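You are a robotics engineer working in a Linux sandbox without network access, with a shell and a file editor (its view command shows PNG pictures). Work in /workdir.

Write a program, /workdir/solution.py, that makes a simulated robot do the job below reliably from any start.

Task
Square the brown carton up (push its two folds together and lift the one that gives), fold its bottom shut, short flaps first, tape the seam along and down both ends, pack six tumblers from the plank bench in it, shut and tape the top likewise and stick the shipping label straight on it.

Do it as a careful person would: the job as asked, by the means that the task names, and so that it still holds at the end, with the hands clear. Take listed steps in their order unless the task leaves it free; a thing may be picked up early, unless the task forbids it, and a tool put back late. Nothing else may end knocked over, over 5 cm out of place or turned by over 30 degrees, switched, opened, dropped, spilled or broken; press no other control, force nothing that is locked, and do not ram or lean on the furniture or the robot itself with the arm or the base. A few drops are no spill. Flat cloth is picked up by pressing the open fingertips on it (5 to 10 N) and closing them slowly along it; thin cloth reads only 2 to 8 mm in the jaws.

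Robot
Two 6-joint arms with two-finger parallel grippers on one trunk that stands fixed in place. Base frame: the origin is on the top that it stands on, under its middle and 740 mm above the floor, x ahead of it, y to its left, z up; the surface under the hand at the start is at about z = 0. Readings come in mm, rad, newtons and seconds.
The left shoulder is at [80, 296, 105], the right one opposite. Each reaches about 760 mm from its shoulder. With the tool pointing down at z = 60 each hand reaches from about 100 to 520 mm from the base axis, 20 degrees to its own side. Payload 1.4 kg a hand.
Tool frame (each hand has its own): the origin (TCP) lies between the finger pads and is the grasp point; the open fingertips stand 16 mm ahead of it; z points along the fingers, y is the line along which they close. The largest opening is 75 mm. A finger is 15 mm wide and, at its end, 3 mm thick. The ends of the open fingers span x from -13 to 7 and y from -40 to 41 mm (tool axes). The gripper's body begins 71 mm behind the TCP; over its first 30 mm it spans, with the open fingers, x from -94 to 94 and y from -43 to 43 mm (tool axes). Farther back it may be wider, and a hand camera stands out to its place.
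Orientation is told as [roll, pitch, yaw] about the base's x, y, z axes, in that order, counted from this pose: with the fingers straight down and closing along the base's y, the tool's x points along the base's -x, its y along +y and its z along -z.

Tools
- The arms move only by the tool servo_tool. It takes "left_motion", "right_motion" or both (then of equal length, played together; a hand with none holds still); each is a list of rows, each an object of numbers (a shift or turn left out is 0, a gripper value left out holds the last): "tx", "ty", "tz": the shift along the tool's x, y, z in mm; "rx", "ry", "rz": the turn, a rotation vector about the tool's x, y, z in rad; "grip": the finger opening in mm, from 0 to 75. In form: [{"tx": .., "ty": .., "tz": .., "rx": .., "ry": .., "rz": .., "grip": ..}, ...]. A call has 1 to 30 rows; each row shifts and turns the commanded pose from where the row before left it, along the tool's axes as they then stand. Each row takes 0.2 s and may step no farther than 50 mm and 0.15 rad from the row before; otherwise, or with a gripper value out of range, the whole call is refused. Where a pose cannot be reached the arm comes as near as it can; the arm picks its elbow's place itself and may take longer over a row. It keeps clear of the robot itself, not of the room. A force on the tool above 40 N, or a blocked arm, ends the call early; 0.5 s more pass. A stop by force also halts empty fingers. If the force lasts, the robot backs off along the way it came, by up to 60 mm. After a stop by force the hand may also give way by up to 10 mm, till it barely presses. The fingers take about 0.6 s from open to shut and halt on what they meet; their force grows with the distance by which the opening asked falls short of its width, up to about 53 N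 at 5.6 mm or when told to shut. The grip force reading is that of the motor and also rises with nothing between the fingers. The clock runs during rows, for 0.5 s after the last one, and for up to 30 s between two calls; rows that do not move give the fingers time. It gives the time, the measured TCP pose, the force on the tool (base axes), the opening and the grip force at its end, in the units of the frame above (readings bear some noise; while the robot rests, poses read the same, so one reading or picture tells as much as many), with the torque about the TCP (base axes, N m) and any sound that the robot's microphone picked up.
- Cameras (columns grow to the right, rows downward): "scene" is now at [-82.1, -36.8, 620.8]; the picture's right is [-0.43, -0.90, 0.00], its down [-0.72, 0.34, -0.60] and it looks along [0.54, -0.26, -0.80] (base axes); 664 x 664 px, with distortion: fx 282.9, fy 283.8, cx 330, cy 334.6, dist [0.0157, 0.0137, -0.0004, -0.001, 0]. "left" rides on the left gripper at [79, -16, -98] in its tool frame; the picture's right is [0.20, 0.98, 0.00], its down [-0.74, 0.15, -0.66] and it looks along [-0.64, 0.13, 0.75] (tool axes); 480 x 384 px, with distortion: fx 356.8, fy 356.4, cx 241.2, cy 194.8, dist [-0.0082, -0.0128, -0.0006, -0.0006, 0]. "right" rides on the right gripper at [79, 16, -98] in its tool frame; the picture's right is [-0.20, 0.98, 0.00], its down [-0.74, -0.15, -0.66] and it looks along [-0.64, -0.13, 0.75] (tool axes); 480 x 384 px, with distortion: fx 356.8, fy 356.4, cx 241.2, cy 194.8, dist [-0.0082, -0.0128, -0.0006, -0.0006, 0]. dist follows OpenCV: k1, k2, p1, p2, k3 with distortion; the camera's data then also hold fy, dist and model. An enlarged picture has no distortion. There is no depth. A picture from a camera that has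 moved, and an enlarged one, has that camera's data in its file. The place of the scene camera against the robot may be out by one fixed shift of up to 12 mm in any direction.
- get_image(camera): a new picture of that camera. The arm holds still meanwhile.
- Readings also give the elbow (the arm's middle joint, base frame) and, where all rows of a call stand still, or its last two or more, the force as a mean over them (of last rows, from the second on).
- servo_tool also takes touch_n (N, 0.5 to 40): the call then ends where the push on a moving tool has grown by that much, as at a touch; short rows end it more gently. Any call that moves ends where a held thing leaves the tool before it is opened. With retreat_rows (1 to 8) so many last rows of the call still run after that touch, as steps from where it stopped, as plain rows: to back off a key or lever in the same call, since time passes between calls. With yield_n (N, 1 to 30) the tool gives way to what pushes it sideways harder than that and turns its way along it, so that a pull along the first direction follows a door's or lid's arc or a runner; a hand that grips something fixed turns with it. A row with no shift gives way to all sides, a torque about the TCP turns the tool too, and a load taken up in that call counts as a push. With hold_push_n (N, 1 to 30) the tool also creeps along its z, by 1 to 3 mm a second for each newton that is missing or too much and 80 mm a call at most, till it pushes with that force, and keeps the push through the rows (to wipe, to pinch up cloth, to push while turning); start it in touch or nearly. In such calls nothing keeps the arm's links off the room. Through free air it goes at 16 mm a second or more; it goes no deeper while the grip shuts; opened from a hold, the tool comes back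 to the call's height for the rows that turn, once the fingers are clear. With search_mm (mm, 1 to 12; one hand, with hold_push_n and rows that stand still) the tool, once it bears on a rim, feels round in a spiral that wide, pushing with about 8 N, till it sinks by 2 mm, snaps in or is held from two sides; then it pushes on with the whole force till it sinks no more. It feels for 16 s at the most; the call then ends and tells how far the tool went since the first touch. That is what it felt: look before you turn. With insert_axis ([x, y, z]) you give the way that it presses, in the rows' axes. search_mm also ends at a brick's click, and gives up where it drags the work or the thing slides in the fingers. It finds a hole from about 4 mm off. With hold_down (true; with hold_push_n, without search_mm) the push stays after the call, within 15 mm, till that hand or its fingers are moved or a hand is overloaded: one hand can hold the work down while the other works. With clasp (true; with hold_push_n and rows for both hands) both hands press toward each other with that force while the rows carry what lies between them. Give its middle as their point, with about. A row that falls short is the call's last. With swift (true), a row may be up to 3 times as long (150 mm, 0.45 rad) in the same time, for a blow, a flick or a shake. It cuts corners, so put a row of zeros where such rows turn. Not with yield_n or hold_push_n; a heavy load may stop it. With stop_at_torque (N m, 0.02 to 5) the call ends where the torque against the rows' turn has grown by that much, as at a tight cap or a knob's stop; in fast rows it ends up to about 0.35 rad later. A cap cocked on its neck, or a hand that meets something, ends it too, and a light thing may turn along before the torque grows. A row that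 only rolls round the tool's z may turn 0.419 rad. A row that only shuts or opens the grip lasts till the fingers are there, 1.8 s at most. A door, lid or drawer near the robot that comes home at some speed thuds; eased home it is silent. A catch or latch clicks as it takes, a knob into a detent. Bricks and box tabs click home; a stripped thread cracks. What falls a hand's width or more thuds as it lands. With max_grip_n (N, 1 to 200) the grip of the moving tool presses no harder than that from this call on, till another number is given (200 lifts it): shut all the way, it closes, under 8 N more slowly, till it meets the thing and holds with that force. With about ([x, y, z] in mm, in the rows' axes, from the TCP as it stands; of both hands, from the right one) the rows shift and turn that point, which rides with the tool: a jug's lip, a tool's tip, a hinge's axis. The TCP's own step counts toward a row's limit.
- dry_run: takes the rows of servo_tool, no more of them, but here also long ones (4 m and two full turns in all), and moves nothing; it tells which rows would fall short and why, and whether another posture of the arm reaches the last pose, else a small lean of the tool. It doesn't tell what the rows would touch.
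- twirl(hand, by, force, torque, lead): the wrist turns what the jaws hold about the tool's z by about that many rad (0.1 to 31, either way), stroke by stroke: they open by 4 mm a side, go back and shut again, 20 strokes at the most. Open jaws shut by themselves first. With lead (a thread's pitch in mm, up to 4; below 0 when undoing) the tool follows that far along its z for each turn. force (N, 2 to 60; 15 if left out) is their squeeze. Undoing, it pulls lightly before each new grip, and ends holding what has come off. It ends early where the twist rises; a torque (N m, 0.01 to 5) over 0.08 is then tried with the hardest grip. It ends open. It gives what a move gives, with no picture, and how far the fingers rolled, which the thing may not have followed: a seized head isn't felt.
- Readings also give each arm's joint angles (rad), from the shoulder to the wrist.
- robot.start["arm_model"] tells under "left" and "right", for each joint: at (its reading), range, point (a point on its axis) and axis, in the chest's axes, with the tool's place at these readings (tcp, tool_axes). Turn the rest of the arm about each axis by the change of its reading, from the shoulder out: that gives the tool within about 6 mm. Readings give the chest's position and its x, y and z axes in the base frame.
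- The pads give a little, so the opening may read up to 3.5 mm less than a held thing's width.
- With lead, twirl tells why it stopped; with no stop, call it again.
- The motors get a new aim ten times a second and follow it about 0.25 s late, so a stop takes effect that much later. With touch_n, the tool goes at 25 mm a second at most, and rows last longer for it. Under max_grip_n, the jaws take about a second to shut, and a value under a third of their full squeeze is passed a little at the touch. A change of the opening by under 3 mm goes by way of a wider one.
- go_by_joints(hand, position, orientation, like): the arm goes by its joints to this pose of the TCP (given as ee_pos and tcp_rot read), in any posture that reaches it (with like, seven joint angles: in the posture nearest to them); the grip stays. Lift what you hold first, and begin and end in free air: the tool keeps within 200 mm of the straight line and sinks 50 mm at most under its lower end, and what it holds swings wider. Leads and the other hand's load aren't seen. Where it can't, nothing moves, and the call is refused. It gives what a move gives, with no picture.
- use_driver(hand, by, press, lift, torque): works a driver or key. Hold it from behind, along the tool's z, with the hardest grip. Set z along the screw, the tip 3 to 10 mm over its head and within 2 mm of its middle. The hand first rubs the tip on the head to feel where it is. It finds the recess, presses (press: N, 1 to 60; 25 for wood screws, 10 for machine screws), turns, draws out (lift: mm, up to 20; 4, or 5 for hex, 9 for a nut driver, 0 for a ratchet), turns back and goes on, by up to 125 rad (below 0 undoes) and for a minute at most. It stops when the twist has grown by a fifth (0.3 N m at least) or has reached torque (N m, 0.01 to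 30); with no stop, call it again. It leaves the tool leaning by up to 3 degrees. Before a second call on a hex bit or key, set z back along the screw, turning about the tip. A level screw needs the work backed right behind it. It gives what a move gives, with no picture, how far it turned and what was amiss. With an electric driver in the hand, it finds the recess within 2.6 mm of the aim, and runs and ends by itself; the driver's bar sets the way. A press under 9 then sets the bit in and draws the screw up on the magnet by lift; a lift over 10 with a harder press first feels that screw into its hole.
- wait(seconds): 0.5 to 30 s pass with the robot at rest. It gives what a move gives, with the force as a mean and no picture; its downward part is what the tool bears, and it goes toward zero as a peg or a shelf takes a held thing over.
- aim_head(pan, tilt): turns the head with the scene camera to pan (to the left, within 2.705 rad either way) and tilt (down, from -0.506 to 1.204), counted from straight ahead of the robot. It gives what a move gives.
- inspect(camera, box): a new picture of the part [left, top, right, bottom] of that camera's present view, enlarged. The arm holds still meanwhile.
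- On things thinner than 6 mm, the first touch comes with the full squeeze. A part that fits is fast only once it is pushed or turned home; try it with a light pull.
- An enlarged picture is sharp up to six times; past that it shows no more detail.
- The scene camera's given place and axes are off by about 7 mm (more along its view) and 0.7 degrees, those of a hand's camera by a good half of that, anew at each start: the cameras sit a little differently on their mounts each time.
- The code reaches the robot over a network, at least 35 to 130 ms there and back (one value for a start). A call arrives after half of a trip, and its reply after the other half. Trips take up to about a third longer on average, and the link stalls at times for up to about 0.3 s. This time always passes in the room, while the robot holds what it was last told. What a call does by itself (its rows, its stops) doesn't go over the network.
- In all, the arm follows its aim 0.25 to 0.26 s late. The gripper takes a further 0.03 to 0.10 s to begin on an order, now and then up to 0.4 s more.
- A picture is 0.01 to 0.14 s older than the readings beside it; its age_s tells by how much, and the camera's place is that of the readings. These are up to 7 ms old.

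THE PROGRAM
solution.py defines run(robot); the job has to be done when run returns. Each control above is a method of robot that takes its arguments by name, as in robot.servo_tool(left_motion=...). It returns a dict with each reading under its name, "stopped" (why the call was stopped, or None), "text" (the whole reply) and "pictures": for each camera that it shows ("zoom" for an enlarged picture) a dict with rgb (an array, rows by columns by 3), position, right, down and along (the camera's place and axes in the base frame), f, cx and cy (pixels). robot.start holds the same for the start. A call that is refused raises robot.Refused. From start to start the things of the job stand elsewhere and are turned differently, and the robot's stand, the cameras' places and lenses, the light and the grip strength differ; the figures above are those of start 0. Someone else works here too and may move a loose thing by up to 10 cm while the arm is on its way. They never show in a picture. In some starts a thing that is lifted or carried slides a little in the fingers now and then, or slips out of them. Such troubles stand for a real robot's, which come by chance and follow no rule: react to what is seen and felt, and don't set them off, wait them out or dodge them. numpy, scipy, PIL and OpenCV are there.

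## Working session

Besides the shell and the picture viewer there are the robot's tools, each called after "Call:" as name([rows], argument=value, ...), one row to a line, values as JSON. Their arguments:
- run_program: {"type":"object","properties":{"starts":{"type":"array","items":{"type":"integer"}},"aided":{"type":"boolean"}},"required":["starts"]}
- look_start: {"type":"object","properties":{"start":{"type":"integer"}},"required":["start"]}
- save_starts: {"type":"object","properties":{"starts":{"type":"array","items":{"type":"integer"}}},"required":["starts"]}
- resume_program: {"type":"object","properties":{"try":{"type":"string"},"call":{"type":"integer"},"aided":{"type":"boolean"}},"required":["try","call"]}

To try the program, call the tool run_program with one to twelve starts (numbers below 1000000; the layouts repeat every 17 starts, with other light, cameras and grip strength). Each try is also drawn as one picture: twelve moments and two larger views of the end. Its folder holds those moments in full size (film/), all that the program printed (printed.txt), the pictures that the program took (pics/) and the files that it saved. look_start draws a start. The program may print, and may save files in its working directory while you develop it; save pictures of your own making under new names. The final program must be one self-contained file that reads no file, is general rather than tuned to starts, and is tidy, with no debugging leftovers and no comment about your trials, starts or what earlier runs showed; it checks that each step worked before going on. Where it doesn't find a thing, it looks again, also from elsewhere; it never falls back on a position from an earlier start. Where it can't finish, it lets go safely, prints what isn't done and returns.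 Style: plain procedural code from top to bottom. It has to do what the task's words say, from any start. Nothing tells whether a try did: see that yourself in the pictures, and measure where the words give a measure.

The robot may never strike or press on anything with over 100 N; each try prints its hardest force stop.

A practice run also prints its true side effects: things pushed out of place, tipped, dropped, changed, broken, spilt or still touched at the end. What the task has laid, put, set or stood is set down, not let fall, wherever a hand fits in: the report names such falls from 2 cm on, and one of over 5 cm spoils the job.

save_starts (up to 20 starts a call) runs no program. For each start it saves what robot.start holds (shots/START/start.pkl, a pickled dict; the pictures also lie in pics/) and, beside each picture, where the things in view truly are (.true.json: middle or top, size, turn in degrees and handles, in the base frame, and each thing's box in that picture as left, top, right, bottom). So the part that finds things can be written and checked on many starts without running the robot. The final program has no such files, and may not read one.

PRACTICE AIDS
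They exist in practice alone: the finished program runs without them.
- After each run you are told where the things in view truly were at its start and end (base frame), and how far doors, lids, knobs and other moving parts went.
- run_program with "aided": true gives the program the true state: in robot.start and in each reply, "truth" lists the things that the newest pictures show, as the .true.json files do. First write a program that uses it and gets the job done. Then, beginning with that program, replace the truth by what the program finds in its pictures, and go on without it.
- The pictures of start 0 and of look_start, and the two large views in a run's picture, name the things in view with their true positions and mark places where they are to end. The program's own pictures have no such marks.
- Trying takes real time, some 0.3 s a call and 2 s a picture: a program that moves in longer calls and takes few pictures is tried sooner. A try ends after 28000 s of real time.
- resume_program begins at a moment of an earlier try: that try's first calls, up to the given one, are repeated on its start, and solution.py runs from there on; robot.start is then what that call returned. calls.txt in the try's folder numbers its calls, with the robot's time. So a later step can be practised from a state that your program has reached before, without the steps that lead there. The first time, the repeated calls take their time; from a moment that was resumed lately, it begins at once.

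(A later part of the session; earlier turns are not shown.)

```bash
cd /workdir; wc -l src/*.py; ls
```

```text
   151 src/a_kin.py
   234 src/b_move.py
   179 src/b_room.py
   110 src/c_cam.py
    90 src/d_cal.py
   344 src/e_see.py
    85 src/e_see2.py
   188 src/f_look.py
   148 src/g_shift.py
   169 src/h_tumbler.py
   160 src/i_turn.py
   109 src/j_flaps.py
   238 src/k_tape.py
   113 src/l_label.py
   264 src/z_job.py
  2582 total
__pycache__
b
build.py
calib0.py
calib1.py
cam.py
dd
dev.py
dev_old.py
devlib.py
dry.py
dry_old.py
e.py
e_full.py
kin.py
layouts.pkl
mont.py
mot.py
o
pickcal.py
pics
plan.py
runs
sheet.py
shots
solution.py
src
src_old
start0
sub.py
t.py
t2.py
v
woods.pkl
```

```bash
cd /workdir; cat src/k_tape.py
```

```text
# ---------------------------------------------------------------- taping

PALM, PALM_PUSH = vec(7, 0, 10), 13.0
GUN_GRIP = pose((25, 0, -2), np.diag([1.0, -1, -1]) @ ry(0.17))
GUN_OUTLINE = np.vstack([ring_of(radius, centre + z * Z, count) for z in (-26, 26)
                         for centre, radius, count in ((ROLL, ROLL_RADIUS, 10), (ROLLER, 12, 4), (vec(219, -9, 0), 3, 1))]
                        + [(u, 0, z) for u in (-64, 0) for z in (-16, 16)])
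GUN_PARTS, GUN_OPENING = ('gun', 'handle'), 48


def gun_grasp_room(gun):
    grasp = gun @ GUN_GRIP
    return roomiest('right', [[grasp, raised('right', grasp, 100)]], GUN_OPENING, GUN_PARTS)[0]


def confirm_gun():
    """Finds the gun's handle in the right hand's camera, close to where it was."""
    gun = STATE['gun']
    seen, _ = fit_gun(view := look('right'), gun)
    values, inside = sample(view, apply(seen, level_grid(-50, 45, -5, 5, 4, 14)), red_parts(view).astype(np.float32))
    red = values[inside].mean() if inside.any() else 0
    offset = apply(inverse(gun) @ seen, GUN_GRIP[:3, 3]) - GUN_GRIP[:3, 3]
    print('confirm gun', round(red, 2), offset.round(1), np.degrees(apart(seen, gun)[1]).round(1))  # DEV
    if red < 0.5 or np.linalg.norm(offset) > 14 or apart(seen, gun)[1] > 0.1:
        raise Trouble('the tape gun has been moved')
    return shifted(gun, gun[:3, :3] @ offset)


def drag_gun(goal):
    """Slides the gun, pressing on its roll, as far toward the goal as the arm reaches."""
    gun = STATE['gun']
    for share in (1, 0.97, 0.94, 0.9, 0.8, 0.6):
        frames = frames_along([gun, between(gun, goal, share)], 30)
        near = unit(apply(inverse(gun), (60, -300, 0)) * [1, 1, 0] - ROLL)
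        margin, way = drag_poses(frames, [ROLL + 26 * Z + off * near for off in (0, 15, 28, 36)], 36, GUN_PARTS)
        print('drag gun', share, margin)  # DEV
        if margin > 3:
            drag(way, 36, 8, 3.6, lambda: None)
            note_gun(frames[-1])
            return see_gun()
    raise Trouble('the tape gun is out of reach')


def draw_gun_near():
    """Slides the gun over the bench till the hand can grip it from above."""
    def on_bench(T):
        grid, free = STATE['wood']
        return apart(T, STATE['homes']['gun'])[0] < 45 or free.ravel()[np.linalg.norm(grid - apply(T, 60 * X), axis=2).argmin()] > 60

    for _ in range(3):
        gun = STATE['gun']
        if gun_grasp_room(gun) > 17:
            return
        boxes = [box for name, box in STATE['solids'].items() if name not in GUN_PARTS] + WORK_ZONE
        goals = (shifted(gun, shift) @ place(0, 0, turn) for turn in (0, -15, 15) for shift in patch(-480, 60, -150, 480, 30))
        goals = sorted((T for T in goals if 165 < base_distance('right', T[:3, 3]) < 410), key=lambda T: np.dot(apart(T, gun), (1, 150)))
        goal = next((T for T in goals if on_bench(T) and sweep_room(frames_along([gun, T], 60), GUN_OUTLINE, boxes) > 20
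                     and gun_grasp_room(T) > 22), None)
        if goal is None:
            break
        print('gun goal', goal[:2, 3], np.degrees(yaw_of(goal)))  # DEV
        drag_gun(goal)
    if gun_grasp_room(STATE['gun']) < 3:
        raise Trouble('the tape gun cannot be brought within reach')


def note_gun_grip(grip):
    STATE['gun grip'] = grip
    STATE['held']['right'] = apply(inverse(grip), GUN_OUTLINE)
    STATE['load']['right'] = (3.6, apply(inverse(grip), (105, 10, 0)))


def take_gun():
    see_gun()
    draw_gun_near()
    travel({'right': GUN_OPENING}, right=raised('right', STATE['gun'] @ GUN_GRIP, 80))
    gun = confirm_gun()
    grasp = gun @ GUN_GRIP
    move(step=15, right=shifted(grasp, 30 * Z))
    steer('right', grasp, within=2.5)
    if not 17 < set_grip('right', 0, max_grip_n=200) < 27:
        set_grip('right', GUN_OPENING)
        raise Trouble('the fingers have missed the tape gun')
    held = inverse(gun) @ where('right')
    STATE['holding']['right'] = ('gun', gun, None)
    note_gun_grip(pose((held[0, 3], 0, held[2, 3]), np.diag([1.0, -1, -1]) @ ry(np.arcsin(held[0, 2]))))
    for part in GUN_PARTS:
        del STATE['solids'][part]
    move(step=15, right=[shifted(grasp, 30 * Z), raised('right', grasp, 100)])


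def put_gun_down():
    gun = STATE['holding']['right'][1]
    spot = gun @ STATE['gun grip']
    travel(right=raised('right', spot, 100))
    move(step=15, right=shifted(spot, 25 * Z))
    lead = steer('right', shifted(spot, 10 * Z), within=3)
    move(step=5, right=shifted(spot, lead - 4 * Z))
    STATE['load']['right'] = (0, None)
    move(step=5, right=shifted(spot, lead))
    let_go('right', GUN_OPENING)
    note_gun(gun)
    move(step=20, right=[shifted(spot, 30 * Z), raised('right', spot, 80)])


def tape_end_in(view, gun):
    """How far along and across the gun the tape round its roller lies from where it should, and how surely."""
    sight = apply(inverse(gun), view['T'][:3, 3]) - ROLLER
    rim = ROLLER + 12 * unit(np.cross(Z, sight)) * np.sign(-sight[1])
    grid = level_grid(-60, 45, -70, 70, 0.5) @ rx(np.pi / 2).T
    shares = cv2.morphologyEx(tape_shares(view, apply(gun, rim + grid)), cv2.MORPH_CLOSE, np.ones((25, 1)))
    tape = np.zeros((121, 129), np.float32)
    tape[36:], tape[60:, 16:-16], tape[36:60, 16:-16] = -1, 1, -1
    scores = cv2.filter2D(shares - 0.5, -1, tape / np.abs(tape).sum())
    return grid[scores > scores.max() - 0.005].mean(0), scores.max()


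def true_up_gun():
    """Sees how the gun has slid and swung in the fingers, and allows for it."""
    grip = STATE['gun grip']
    gun = where('right') @ inverse(grip)
    (along, _, sideways), score = tape_end_in(look_at(corners(gun, (170, 290), (-44,), (-70, 70))), gun)
    print('gun along, sideways', along.round(1), sideways.round(1), score.round(2))  # DEV
    if score < 0.25 or abs(along) > 30:
        raise Trouble('the tape gun is not in the hand as it should be')
    note_gun_grip(pose(grip[:3, 3] - along * X, ry(sideways / 190) @ grip[:3, :3]))


def gun_pose(carton, along, z, slope):
    """The gun with its roller that far along the seam toward the robot, its handle raised by slope (degrees)."""
    c, s = np.cos(np.radians(slope)), np.sin(np.radians(slope))
    return carton @ fingers_at((-along, 0, z), np.array([[c, s, 0], [0, 0, -1], [-s, c, 0]]), ROLLER) @ STATE['gun grip']


def palm_spot(top, spots, opening):
    """The roomiest of these (x, y, lean, yaw) for laying the left hand's fingers on the carton, straight edges down."""
    ways = ([STATE['carton'] @ on_wall(vec(x, y, top + 4), rz(yaw) @ -Y, 0 * Z, lean)] for x, y, lean, yaw in spots)
    margin, way = roomiest('left', ways, opening, ['carton'], extra=lambda T: pushing_room('left', T, -PALM_PUSH * Z, opening))
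    print('palm', margin)  # DEV
    return way[0]


def tape_seam(shut, depth):
    """The left hand holds the flaps shut; the gun rolls up the far end, along the seam and down the near end, that deep
    on both. Tells whether it laid one unbroken strip and cut it off."""
    top, forward, sideways = shut['height'] + 47.5, STATE['carton'][:3, 0], STATE['carton'][:3, 1]
    offset = np.zeros(3)

    def roller():
        return apply(inverse(STATE['gun grip']), ROLLER)

    def reached():
        return tip_in(STATE['carton'], 'right', roller()) - top * Z

    def roll(*stations):
        """Each station: along, height over the top, slope, and the pushes toward the robot and down."""
        carton = STATE['carton'] @ pose(offset)
        move(step=7, turn=0.06, right=[pushing('right', gun_pose(carton, along, top + z, slope), -onward * forward - down * Z, roller())
                                       for along, z, slope, onward, down in stations])
        offset[1] = np.clip(offset[1] - 0.6 * reached()[1], -15, 15)
        print('   roll', stations[-1], reached().round(), offset.round(), STATE['reading'].get('heard') or '')  # DEV
        return str(STATE['reading'].get('heard'))

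    def roll_on_top(along, slope):
        heard = roll((along, 12, slope, 1, 5.3))
        if along + reached()[0] > 22:
            raise Trouble('the roller is caught')
        offset[0] = np.clip(offset[0] - 0.5 * (along + reached()[0]), -12, 12)
        offset[2] = np.clip(reached()[2] - 12, -12, 12)
        return heard

    def press(T, down, z=0, back=0):
        return pushing('left', shifted(T, z * Z + back * sideways), -down * Z, PALM if T is across else TIP)

    across = palm_spot(top, [(-44, -22, 0.1 if top > 130 else 0.17, -0.4)], 50)
    travel({'left': 50}, left=shifted(across, 75 * Z))
    confirm_carton()
    move(step=10, left=[press(across, 1, z=45), press(across, 1, z=22, back=7), press(across, 1, z=10, back=9),
                        press(across, 4, back=9), press(across, 7, back=9)])
    lean_on('left', 2 * forward - PALM_PUSH * Z, PALM)
    view, bare = carton_view(STATE['carton'], shut, 20), shut | {'taped': False}
    carton, support, skew = fit_skewed(view, bare, fit_carton(view, bare, STATE['carton'], 16, 0.08)[0])
    DEV_CARTON(carton, [support, skew])  # DEV
    if support < 0.55:
        raise Trouble('the flaps do not lie shut under the hand')
    note_carton(carton, STATE['shape'], skew)
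    STATE['solids']['carton'] = solid(carton, (-105, 105), (-75, 75), (0, top))
    beside = palm_spot(top, [(10, 55, lean, yaw) for yaw in (-0.5, -0.7, -0.3) for lean in (0.5, 0.65)], 10)
    travel(right=gun_pose(carton, -130, top + 40, 88))
    true_up_gun()
    for push in (5.5, 7.5, None):
        if push is None:
            roll((-130, 40, 88, 0, 0))
            raise Trouble('the tape does not take on the far end')
        roll((-130, -depth, 88, 0, 0))
        heard = roll((-116, -depth, 88, 0, 0), (-116, -depth, 88, 1.5, -0.5), (-116, -depth, 88, 3, -1), (-116, -depth, 88, push, -1))
        heard += roll((-116, -25, 88, push, -0.5))
        middle = roll((-116, -4, 88, push, -0.5))
        if 'rip' in heard + middle:
            break
        roll((-130, -4, 88, 0, 0))
    middle += roll((-116, -4, 88, 1.5, 0))
    offset[0] = np.clip(reached()[0] - 114, -6, 6)
    middle += roll((-116, 8, 88, 1.5, -1))
    for hop in (20, 28, 36):
        middle += roll((-112, hop, 88, 0.5, -1), (-94, hop, 88, 0, 0))
        if reached()[0] < 102:
            break
    middle += roll((-94, 12, 88, 0.5, 3)) + roll_on_top(-88, 88) + roll_on_top(-48, 88)
    snap()  # DEV
    move(step=12, left=[press(across, 2, back=9), press(across, 0, z=20)])
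    move(step=12, grips={'left': 10}, left=[press(beside, 0, z=25), press(beside, 4), press(beside, 7)])
    lean_on('left', -PALM_PUSH * Z)
    for station in ((-10, 70), (35, 55), (70, 42), (92, 35)):
        middle += roll_on_top(*station)
    middle += roll((102, 12, 30, 1, 4.5), (112, 12, 30, 1, 1), (128, 8, 30, 0, 0))
    offset[[0, 2]] = 0, offset[2] / 2
    middle += roll((128, -15, 30, 0, 0))
    lean_on('left', -2 * forward - PALM_PUSH * Z)
    middle += roll((116, -15, 30, -3, 0.5), (116, -15, 30, -6, 0.7), (116, -27, 30, -6, 0.7))
    roll((116, -depth, 30, -6, 0.7))
    snap()  # DEV
    down = reached()[2] < 14 - depth
    cut = any('snap' in roll((116, -depth, slope, -4, 0)) for slope in (42, 52, 62))
    roll((135, -depth, 50, 0, 0), (145, 30, 55, 0, 0))
    move(step=15, left=[press(beside, 2), press(beside, 0, z=60)])
    return down and cut and 'rip' in middle and 'snap' not in middle


def tape_shows():
    """Whether the last picture of the carton shows tape all along the seam and down the near end."""
    top = STATE['shape']['height'] + 48
    lines = ([(x, y, top) for x in range(-96, 97, 6) for y in (-12, 12)], [(-104, y, top - z) for z in range(6, 33, 4) for y in (-12, 12)])
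    shares = [tape_shares(STATE['carton view'], apply(STATE['carton'], [line])).mean() for line in lines]
    print('tape shows', shares)  # DEV
    return shares[0] > 0.9 and shares[1] > 0.8
```

```bash
cd /workdir; cat src/z_job.py; cat dev.py; cat e.py
```

```text
# ---------------------------------------------------------------- the job, step by step
# Each step starts from what it sees, so that it can be taken up again after a mishap.

def make_room():
    """Moves the tumblers and, if it must be, the label feeder out of the way of the carton and the hands."""
    label, berth = STATE['label'], feeder_berth()
    zones = list(WORK_ZONE)
    if berth is not label:
        zones += [solid(T, (-50, 110), (-190, 190), (-75, 100)) for T in frames_along([label, berth], 40)]
    note_label(berth)
    zones += [solid(T, (-180, 180), (-125, 125), (0, 100)) for T in flat_route()]
    note_label(label)
    clear_tumblers(zones)
    if berth is not label:
        slide_feeder(berth, confirm_label)
        see_label()
    see_tumblers()
    clear_tumblers(zones)


def fetch_carton():
    for _ in range(4):
        distance, angle = apart(STATE['carton'], SQUARING_SITE)
        if distance < 14 and angle < 0.09:
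            return
        spots = [(x, y, 13) for y in (0, 30, -30) for x in (-60, 0, -100, 60)]
        margin, way = drag_poses(flat_route(), spots, 75, ['carton'])
        print('drag', round(distance), round(np.degrees(angle)), 'margin', margin)  # DEV
        if margin < 0:
            break
        drag(way, 75, 12, 1, confirm_carton)
        note_carton(SQUARING_SITE, FLAT)
        park('right')
        see_carton()
    raise Trouble('the flat carton cannot be brought between the arms')


def square_up():
    if STATE['shape'] is FLAT:
        fetch_carton()
        flat = STATE['carton']
        square_carton()
        note_carton(flat @ place(-70, 0, 0), TUBE)
        park('right')
        if see_carton((STATE['carton'], TUBE), (flat, FLAT)) is FLAT:
            raise Trouble('the carton has not opened')


def tip_over(before, after, site, turn, half):
    """Rolls the carton from one shape into the next, unless it has that already."""
    if STATE['shape'] is before:
        bring_carton(site, 14)
        start = STATE['carton']
        goal = pose(site[:3, 3], start[:3, :3])
        roll_over(start @ place(0, 0, turn), half, goal)
        if see_carton((goal, after), (start, before)) is before:
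            raise Trouble('the carton has not turned over')


def stand_bottom_up():
    tip_over(TUBE, STANDING, STANDING_SITE, 90, 104)


def fold_bottom_short_flaps():
    bring_carton(STANDING_SITE, 14)
    fold_flap_pair(STATE['carton'] @ place(0, 0, 90), 102, 158, (52, 30), 0, 20, 138)
    see_carton((STATE['carton'], HALF_FOLDED), (STATE['carton'], STANDING))
    if min(see_flaps(0, 1)) < 66:
        raise Trouble('a short bottom flap has not stayed down')


def fold_bottom_long_flaps():
    if apart(STATE['carton'], SITE)[1] > 0.6:
        turn_by_flap(SITE)
        see_carton()
    bring_carton(SITE)
    fold_flap_pair(STATE['carton'], 72, 162, (57, 57), 0.45, 0, 90)
    see_carton((STATE['carton'], BOTTOM_FOLDED), (STATE['carton'], HALF_FOLDED))
    if min(see_flaps(2, 3)) < 35:
        raise Trouble('a long bottom flap has not stayed down')


def tape_shut(shut, depth):
    bring_carton(SITE)
    loose = STATE['shape']
    take_gun()
    whole = tape_seam(shut, depth)
    park('left')
    put_gun_down()
    park('right')
    if see_carton((STATE['carton'], shut), (STATE['carton'], loose)) is not shut or not tape_shows() or not whole:
        raise Trouble('the tape does not run unbroken along the seam and down both ends')


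def tape_bottom():
    tape_shut(BOTTOM_TAPED, 52)


def turn_upright():
    tip_over(BOTTOM_TAPED, ON_END, SITE, 0, 74)
    tip_over(ON_END, UPRIGHT, SITE, 0, 74)
    bring_carton(SITE)
    park('left', 'right')


def pack():
    see_tumblers()
    for _ in range(20):
        if len(STATE['packed']) == 6:
            return
        pack_next()
    raise Trouble('not all tumblers are packed')


def fold_top_short_flaps():
    bring_carton(SITE)
    angles = see_flaps(0, 1)
    carton = crease_top_short_flaps([h for h, angle in zip(('left', 'right'), angles) if angle < 52])
    see_carton((carton, TOP_CREASED), (carton, UPRIGHT))
    if min(see_flaps(0, 1)) < 52:
        raise Trouble('a short top flap has not stayed down')


def fold_top():
    travel({h: 0 for h in SIDE}, **{h: at_top_end(h, STATE['carton'], -22, 46) for h in SIDE})
    hold_top_short_flaps()
    fold_top_long_flaps()
    note_carton(STATE['carton'], TOP_FOLDED)
    park('left', 'right')
    see_carton((STATE['carton'], TOP_FOLDED), (STATE['carton'], TOP_CREASED))
    if min(see_flaps(2, 3)) < 38:
        raise Trouble('a long top flap has not stayed down')


def tape_top():
    tape_shut(TOP_TAPED, 41)


def return_gun():
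    home = STATE['homes']['gun']
    for _ in range(4):
        see_gun()
        distance = max(np.linalg.norm(apply(STATE['gun'], p) - apply(home, p)) for p in (0 * X, ROLL))
        print('gun from home', distance, np.degrees(apart(STATE['gun'], home)[1]))  # DEV
        if distance < 35 and apart(STATE['gun'], home)[1] < 0.3:
            return
        drag_gun(home)
    raise Trouble('the tape gun is not back in its place')


def stick_label():
    if 'labelled' not in STATE:
        see_label()
        for _ in range(3):
            margin, site, hand, pick, lay, help_poses, spot, azimuth, up = label_plan()
            if site is STATE['carton']:
                break
            bring_carton(site)
        if margin < 0 or site is not STATE['carton']:
            raise Trouble('the hands have no room to bring the label to the carton')
        STATE['label spot'] = inverse(site) @ spot
        lay_label(hand, pick, lay, help_poses, azimuth, up)
    see_carton()
    label, size = fit_label(STATE['carton view'], STATE['carton'] @ STATE['label spot'])
    if np.abs(size - (100, 76)).max() > 15:
        raise Trouble('the label does not lie on the carton')
    smooth_label(label)
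    see_carton()
    label, size = fit_label(STATE['carton view'], label)
    print('label', (inverse(STATE['carton']) @ label)[:2, 3], np.degrees(yaw_of(inverse(STATE['carton']) @ label)), size)  # DEV
    if abs(np.sin(yaw_of(inverse(STATE['carton']) @ label))) > 0.14:
        print('The label is not quite straight.')


def return_feeder():
    label, home = STATE['label'], STATE['homes']['label']
    distance = apart(label, home)[0]
    if distance > 38:
        goal = between(label, home, 1 - 20 / distance)
        outline = apply(goal, FEEDER_OUTLINE[:-4])
        here = STATE['carton']
        for site in [here] + LABEL_SITES:
            note_carton(site, TOP_TAPED)
            if solid_distance(outline, STATE['solids']['carton']).min() > 10 and feeder_clasp(goal)[0] > 5:
                break
        note_carton(here, TOP_TAPED)
        bring_carton(site)
        slide_feeder(goal, lambda: None)


def withdraw():
    """Sets down what the hands hold and takes them clear."""
    for hand in SIDE:
        name, spot, _ = STATE['holding'].get(hand, (None, None, None))
        if name and name != 'label' and gap(hand) < 10:
            let_go(hand, 62)
            name = None
        if name is None and gap(hand) < 10:
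            set_grip(hand, 20)
        STATE['command'][hand] = read_pose(hand)
        STATE['astray'].add(hand)
        if np.abs(true_joints(hand, aim(hand)) - PARKED).max() > 0.2:
            move(step=15, **{hand: max((raised(hand, aim(hand), up) for up in (60, 30, 0)), key=lambda T: reach_margin(hand, T) > 0)})
        realign(hand)
    for hand, (name, spot, _) in list(STATE['holding'].items()):
        if OTHER[hand] not in STATE['holding']:
            park(OTHER[hand])
        if name == 'gun':
            put_gun_down()
        elif name != 'label':
            put_tumbler(hand, spot)
    park('left', 'right')


def look_again():
    """After a mishap: where the carton and the loose things are now."""
    if 'homes' in STATE:
        if STATE['shape'] is FLAT:
            note_carton(search('carton', flat_carton_in), FLAT)
        else:
            see_carton()
        if len(STATE['packed']) < 6:
            see_tumblers()
        if 'labelled' not in STATE:
            see_label()


STEPS = [(calibrate, 'calibrating the arms'), (survey, 'finding the things'), (make_room, 'making room'),
         (square_up, 'squaring the carton up'), (stand_bottom_up, 'standing it bottom up'),
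         (fold_bottom_short_flaps, 'folding the short bottom flaps'), (fold_bottom_long_flaps, 'folding the long bottom flaps'),
         (tape_bottom, 'taping the bottom'), (turn_upright, 'turning the carton upright'), (pack, 'packing the tumblers'),
         (fold_top_short_flaps, 'folding the short top flaps'), (fold_top, 'folding the long top flaps'),
         (tape_top, 'taping the top'), (return_gun, 'putting the tape gun back'), (stick_label, 'sticking the label on'),
         (return_feeder, 'putting the label feeder back')]


def see_through(step, words):
    """Does a step, and takes it up again a few times where it goes wrong. Tells whether it got done."""
    for tried in range(4):
        try:
            if tried:
                withdraw()
                look_again()
            step()
            return True
        except (Trouble, STATE['robot'].Refused) as trouble:
            print('While %s: %s' % (words, trouble))
            DEV_TROUBLE(step, tried)  # DEV
    return False


def run(robot):
    begin(robot)
    for k, (step, words) in enumerate(STEPS):
        if not see_through(step, words):
            try:
                withdraw()
            except (Trouble, robot.Refused) as trouble:
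                print('The hands are not clear: %s' % trouble)
            print('Not done: ' + ', '.join(words for _, words in STEPS[k:]) + '.')
            return
    print('The carton is packed, taped and labelled.')
# ---- development harness (never part of the final program)
import pickle, time, json, os, traceback, builtins, glob
np.set_printoptions(precision=2, suppress=True, linewidth=220)
DEV = {'calls': 0, 't0': time.time(), 'troubles': 0}
SHAPES = {n: globals()[n] for n in 'FLAT TUBE STANDING HALF_FOLDED BOTTOM_FOLDED BOTTOM_TAPED ON_END UPRIGHT TOP_CREASED TOP_FOLDED TOP_TAPED'.split()}
rad = np.radians
def print(*a, **k):
    with open('log.txt', 'a') as f: builtins.print('[%d]' % DEV['calls'], *a, file=f)
    if a and isinstance(a[0], str) and a[0].startswith(('While', 'Not done', 'The ')): builtins.print('[%d]' % DEV['calls'], *a)
class Counted:
    def __init__(s, robot): s._r = robot; s.start = robot.start; s.Refused = robot.Refused
    def __getattr__(s, name):
        f = getattr(s._r, name)
        def g(**kw):
            DEV['calls'] += 1
            r = f(**kw)
            if name == 'servo_tool':
                with open('log.pkl', 'ab') as o: pickle.dump((DEV['calls'], dict(STATE['command']), {k: v for k, v in r.items() if k != 'pictures'}), o)
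                if r.get('heard') and 'rip' not in str(r['heard']): print('   HEARD', r['heard'])
            return r
        return g
def DEV_VIEW(name, view):
    os.makedirs('views', exist_ok=True)
    pickle.dump({k: v for k, v in view.items() if k != 'rgb'} | {'name': name, 'truth': STATE.get('truth'), 'hands': {h: where(h) for h in SIDE}, 'gaps': {h: gap(h) for h in SIDE}, 'carton': STATE.get('carton')}, open('views/%03d.pkl' % DEV['calls'], 'wb'))
    view['call'] = DEV['calls']
    cv2.imwrite('views/%03d.png' % DEV['calls'], view['rgb'][..., ::-1], [cv2.IMWRITE_PNG_COMPRESSION, 1])
def shape_name(shape): return next((n for n, s in SHAPES.items() if s is shape), None)
def mark(name):
    st = {k: v for k, v in STATE.items() if k not in ('robot', 'shape', 'truth')}
    for k in ('overview', 'carton view'):
        if st.get(k): st[k] = {a: b for a, b in st[k].items() if a not in ('tones', 'card')}
    st['reading'] = {k: v for k, v in st['reading'].items() if k != 'pictures'}
    st['shape name'] = shape_name(STATE.get('shape'))
    pickle.dump((st, DEV['calls']), open('mark_%s.pkl' % name, 'wb'))
    print('MARK', name, 'clock', STATE['reading']['clock'], 'real', round(time.time() - DEV['t0']), 'cpu', round(time.process_time()))
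def restore(run, name):
    st, DEV['calls'] = pickle.load(open('/workdir/runs/%s/mark_%s.pkl' % (run, name), 'rb'))
    STATE.update(st)
    if st.get('shape name'): STATE['shape'] = SHAPES[st['shape name']]
def truth(*keys):
    return [t for t in (STATE.get('truth') or []) if any(k in t['name'] for k in keys)]
def angles():
    short = lambda n: ''.join({'back': 'K', 'bottom': 'b', 'top': 't', 'flap': '', 'wall': ''}.get(w, w[0].upper()) for w in n.split()[2:]) or 'C'
    if STATE.get('truth'): print('      ', ' '.join(sorted('%s=%s' % (short(t['name']), round(t['now']) if 'now' in t else (t.get('centre') or t.get('top'), t.get('yaw'), t.get('tilt'))) for t in truth('brown carton'))).replace('.0,', ',').replace(', ', ','))
def DEV_CARTON(frame, supports):
    print('   carton', frame[:2, 3].round(), round(np.degrees(yaw_of(frame)), 1), np.round(supports, 2)); angles()
class Halt(Exception): pass
def DEV_TROUBLE(step, tried):
    DEV['troubles'] += 1; DEV['grave'] = DEV.get('grave', 0) + ('not where' not in str(__import__('sys').exc_info()[1]))
    print(''.join(traceback.format_exc().split('\n    ')[0:0]), [f.name for f in traceback.extract_tb(__import__('sys').exc_info()[2])][1:])
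    mark('trouble%d' % DEV['troubles']); look('scene')
    if 'carton' in STATE: snap()
    if DEV['grave'] >= DEV.get('halt', 99) or DEV['troubles'] > 8: raise Halt()
def snap(points=None):
    if DEV.get('snaps', True):
        v = look_at(corners(STATE['carton'], (-130, 130), (-110, 110), (0, 230)) if points is None else points); angles(); return v
def from_mark(robot, marks):
    """restores the mark that matches the moment resumed; gives its name"""
    def miss(m):
        r = pickle.load(open('/workdir/runs/%s/mark_%s.pkl' % m, 'rb'))[0]['reading']
        return abs(r['clock'] - robot.start['clock']) / 300 + sum(np.abs(np.subtract(r[h + '_joint angles'], robot.start[h + '_joint angles'])).sum() for h in SIDE)
    m = min(marks, key=miss); restore(*m); builtins.print('resumed', m, DEV['calls']); print('resumed', m)
    return m[1]
def job(first=None, last=None):
    names = [s.__name__ for s, _ in STEPS]
    for step, words in STEPS[names.index(first) + 1 if first else 0:names.index(last) + 1 if last else None]:
        if not see_through(step, words):
            builtins.print('FAILED at', step.__name__); withdraw(); return False
        mark(step.__name__)
    return True
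def run(robot):
    begin(Counted(robot))
    try:
        experiment(robot)
    except Halt:
        builtins.print('halted')
    except Exception:
        print(traceback.format_exc()); builtins.print(traceback.format_exc()[-500:])
    mark('end'); builtins.print('calls', DEV['calls'], 'clock', round(STATE['reading']['clock']), 'real', round(time.time() - DEV['t0']))
def replay_state(run, call):
    """the arms' state after a call of an earlier run"""
    with open('/workdir/runs/%s/log.pkl' % run, 'rb') as f:
        while True:
            try: n, cmd, r = pickle.load(f)
            except EOFError: break
            if n > call: break
            STATE['command'] = cmd; STATE['reading'] = r
    DEV['calls'] = call; STATE['astray'] = set()
def felt(h, point=TIP):
    q = ik(h, read_pose(h))[0]; tau = (ik(h, STATE['command'][h])[0] - q) * STIFFNESS
    w = 1 / np.array([1, 1, 1, .15, .15, .15])
    return np.linalg.lstsq((jacobian(h, q, point)[:3] * 1e-3).T * w[:, None], tau * w, rcond=None)[0]
say = builtins.print
def experiment(robot):
    DEV['halt']=2; job()
```

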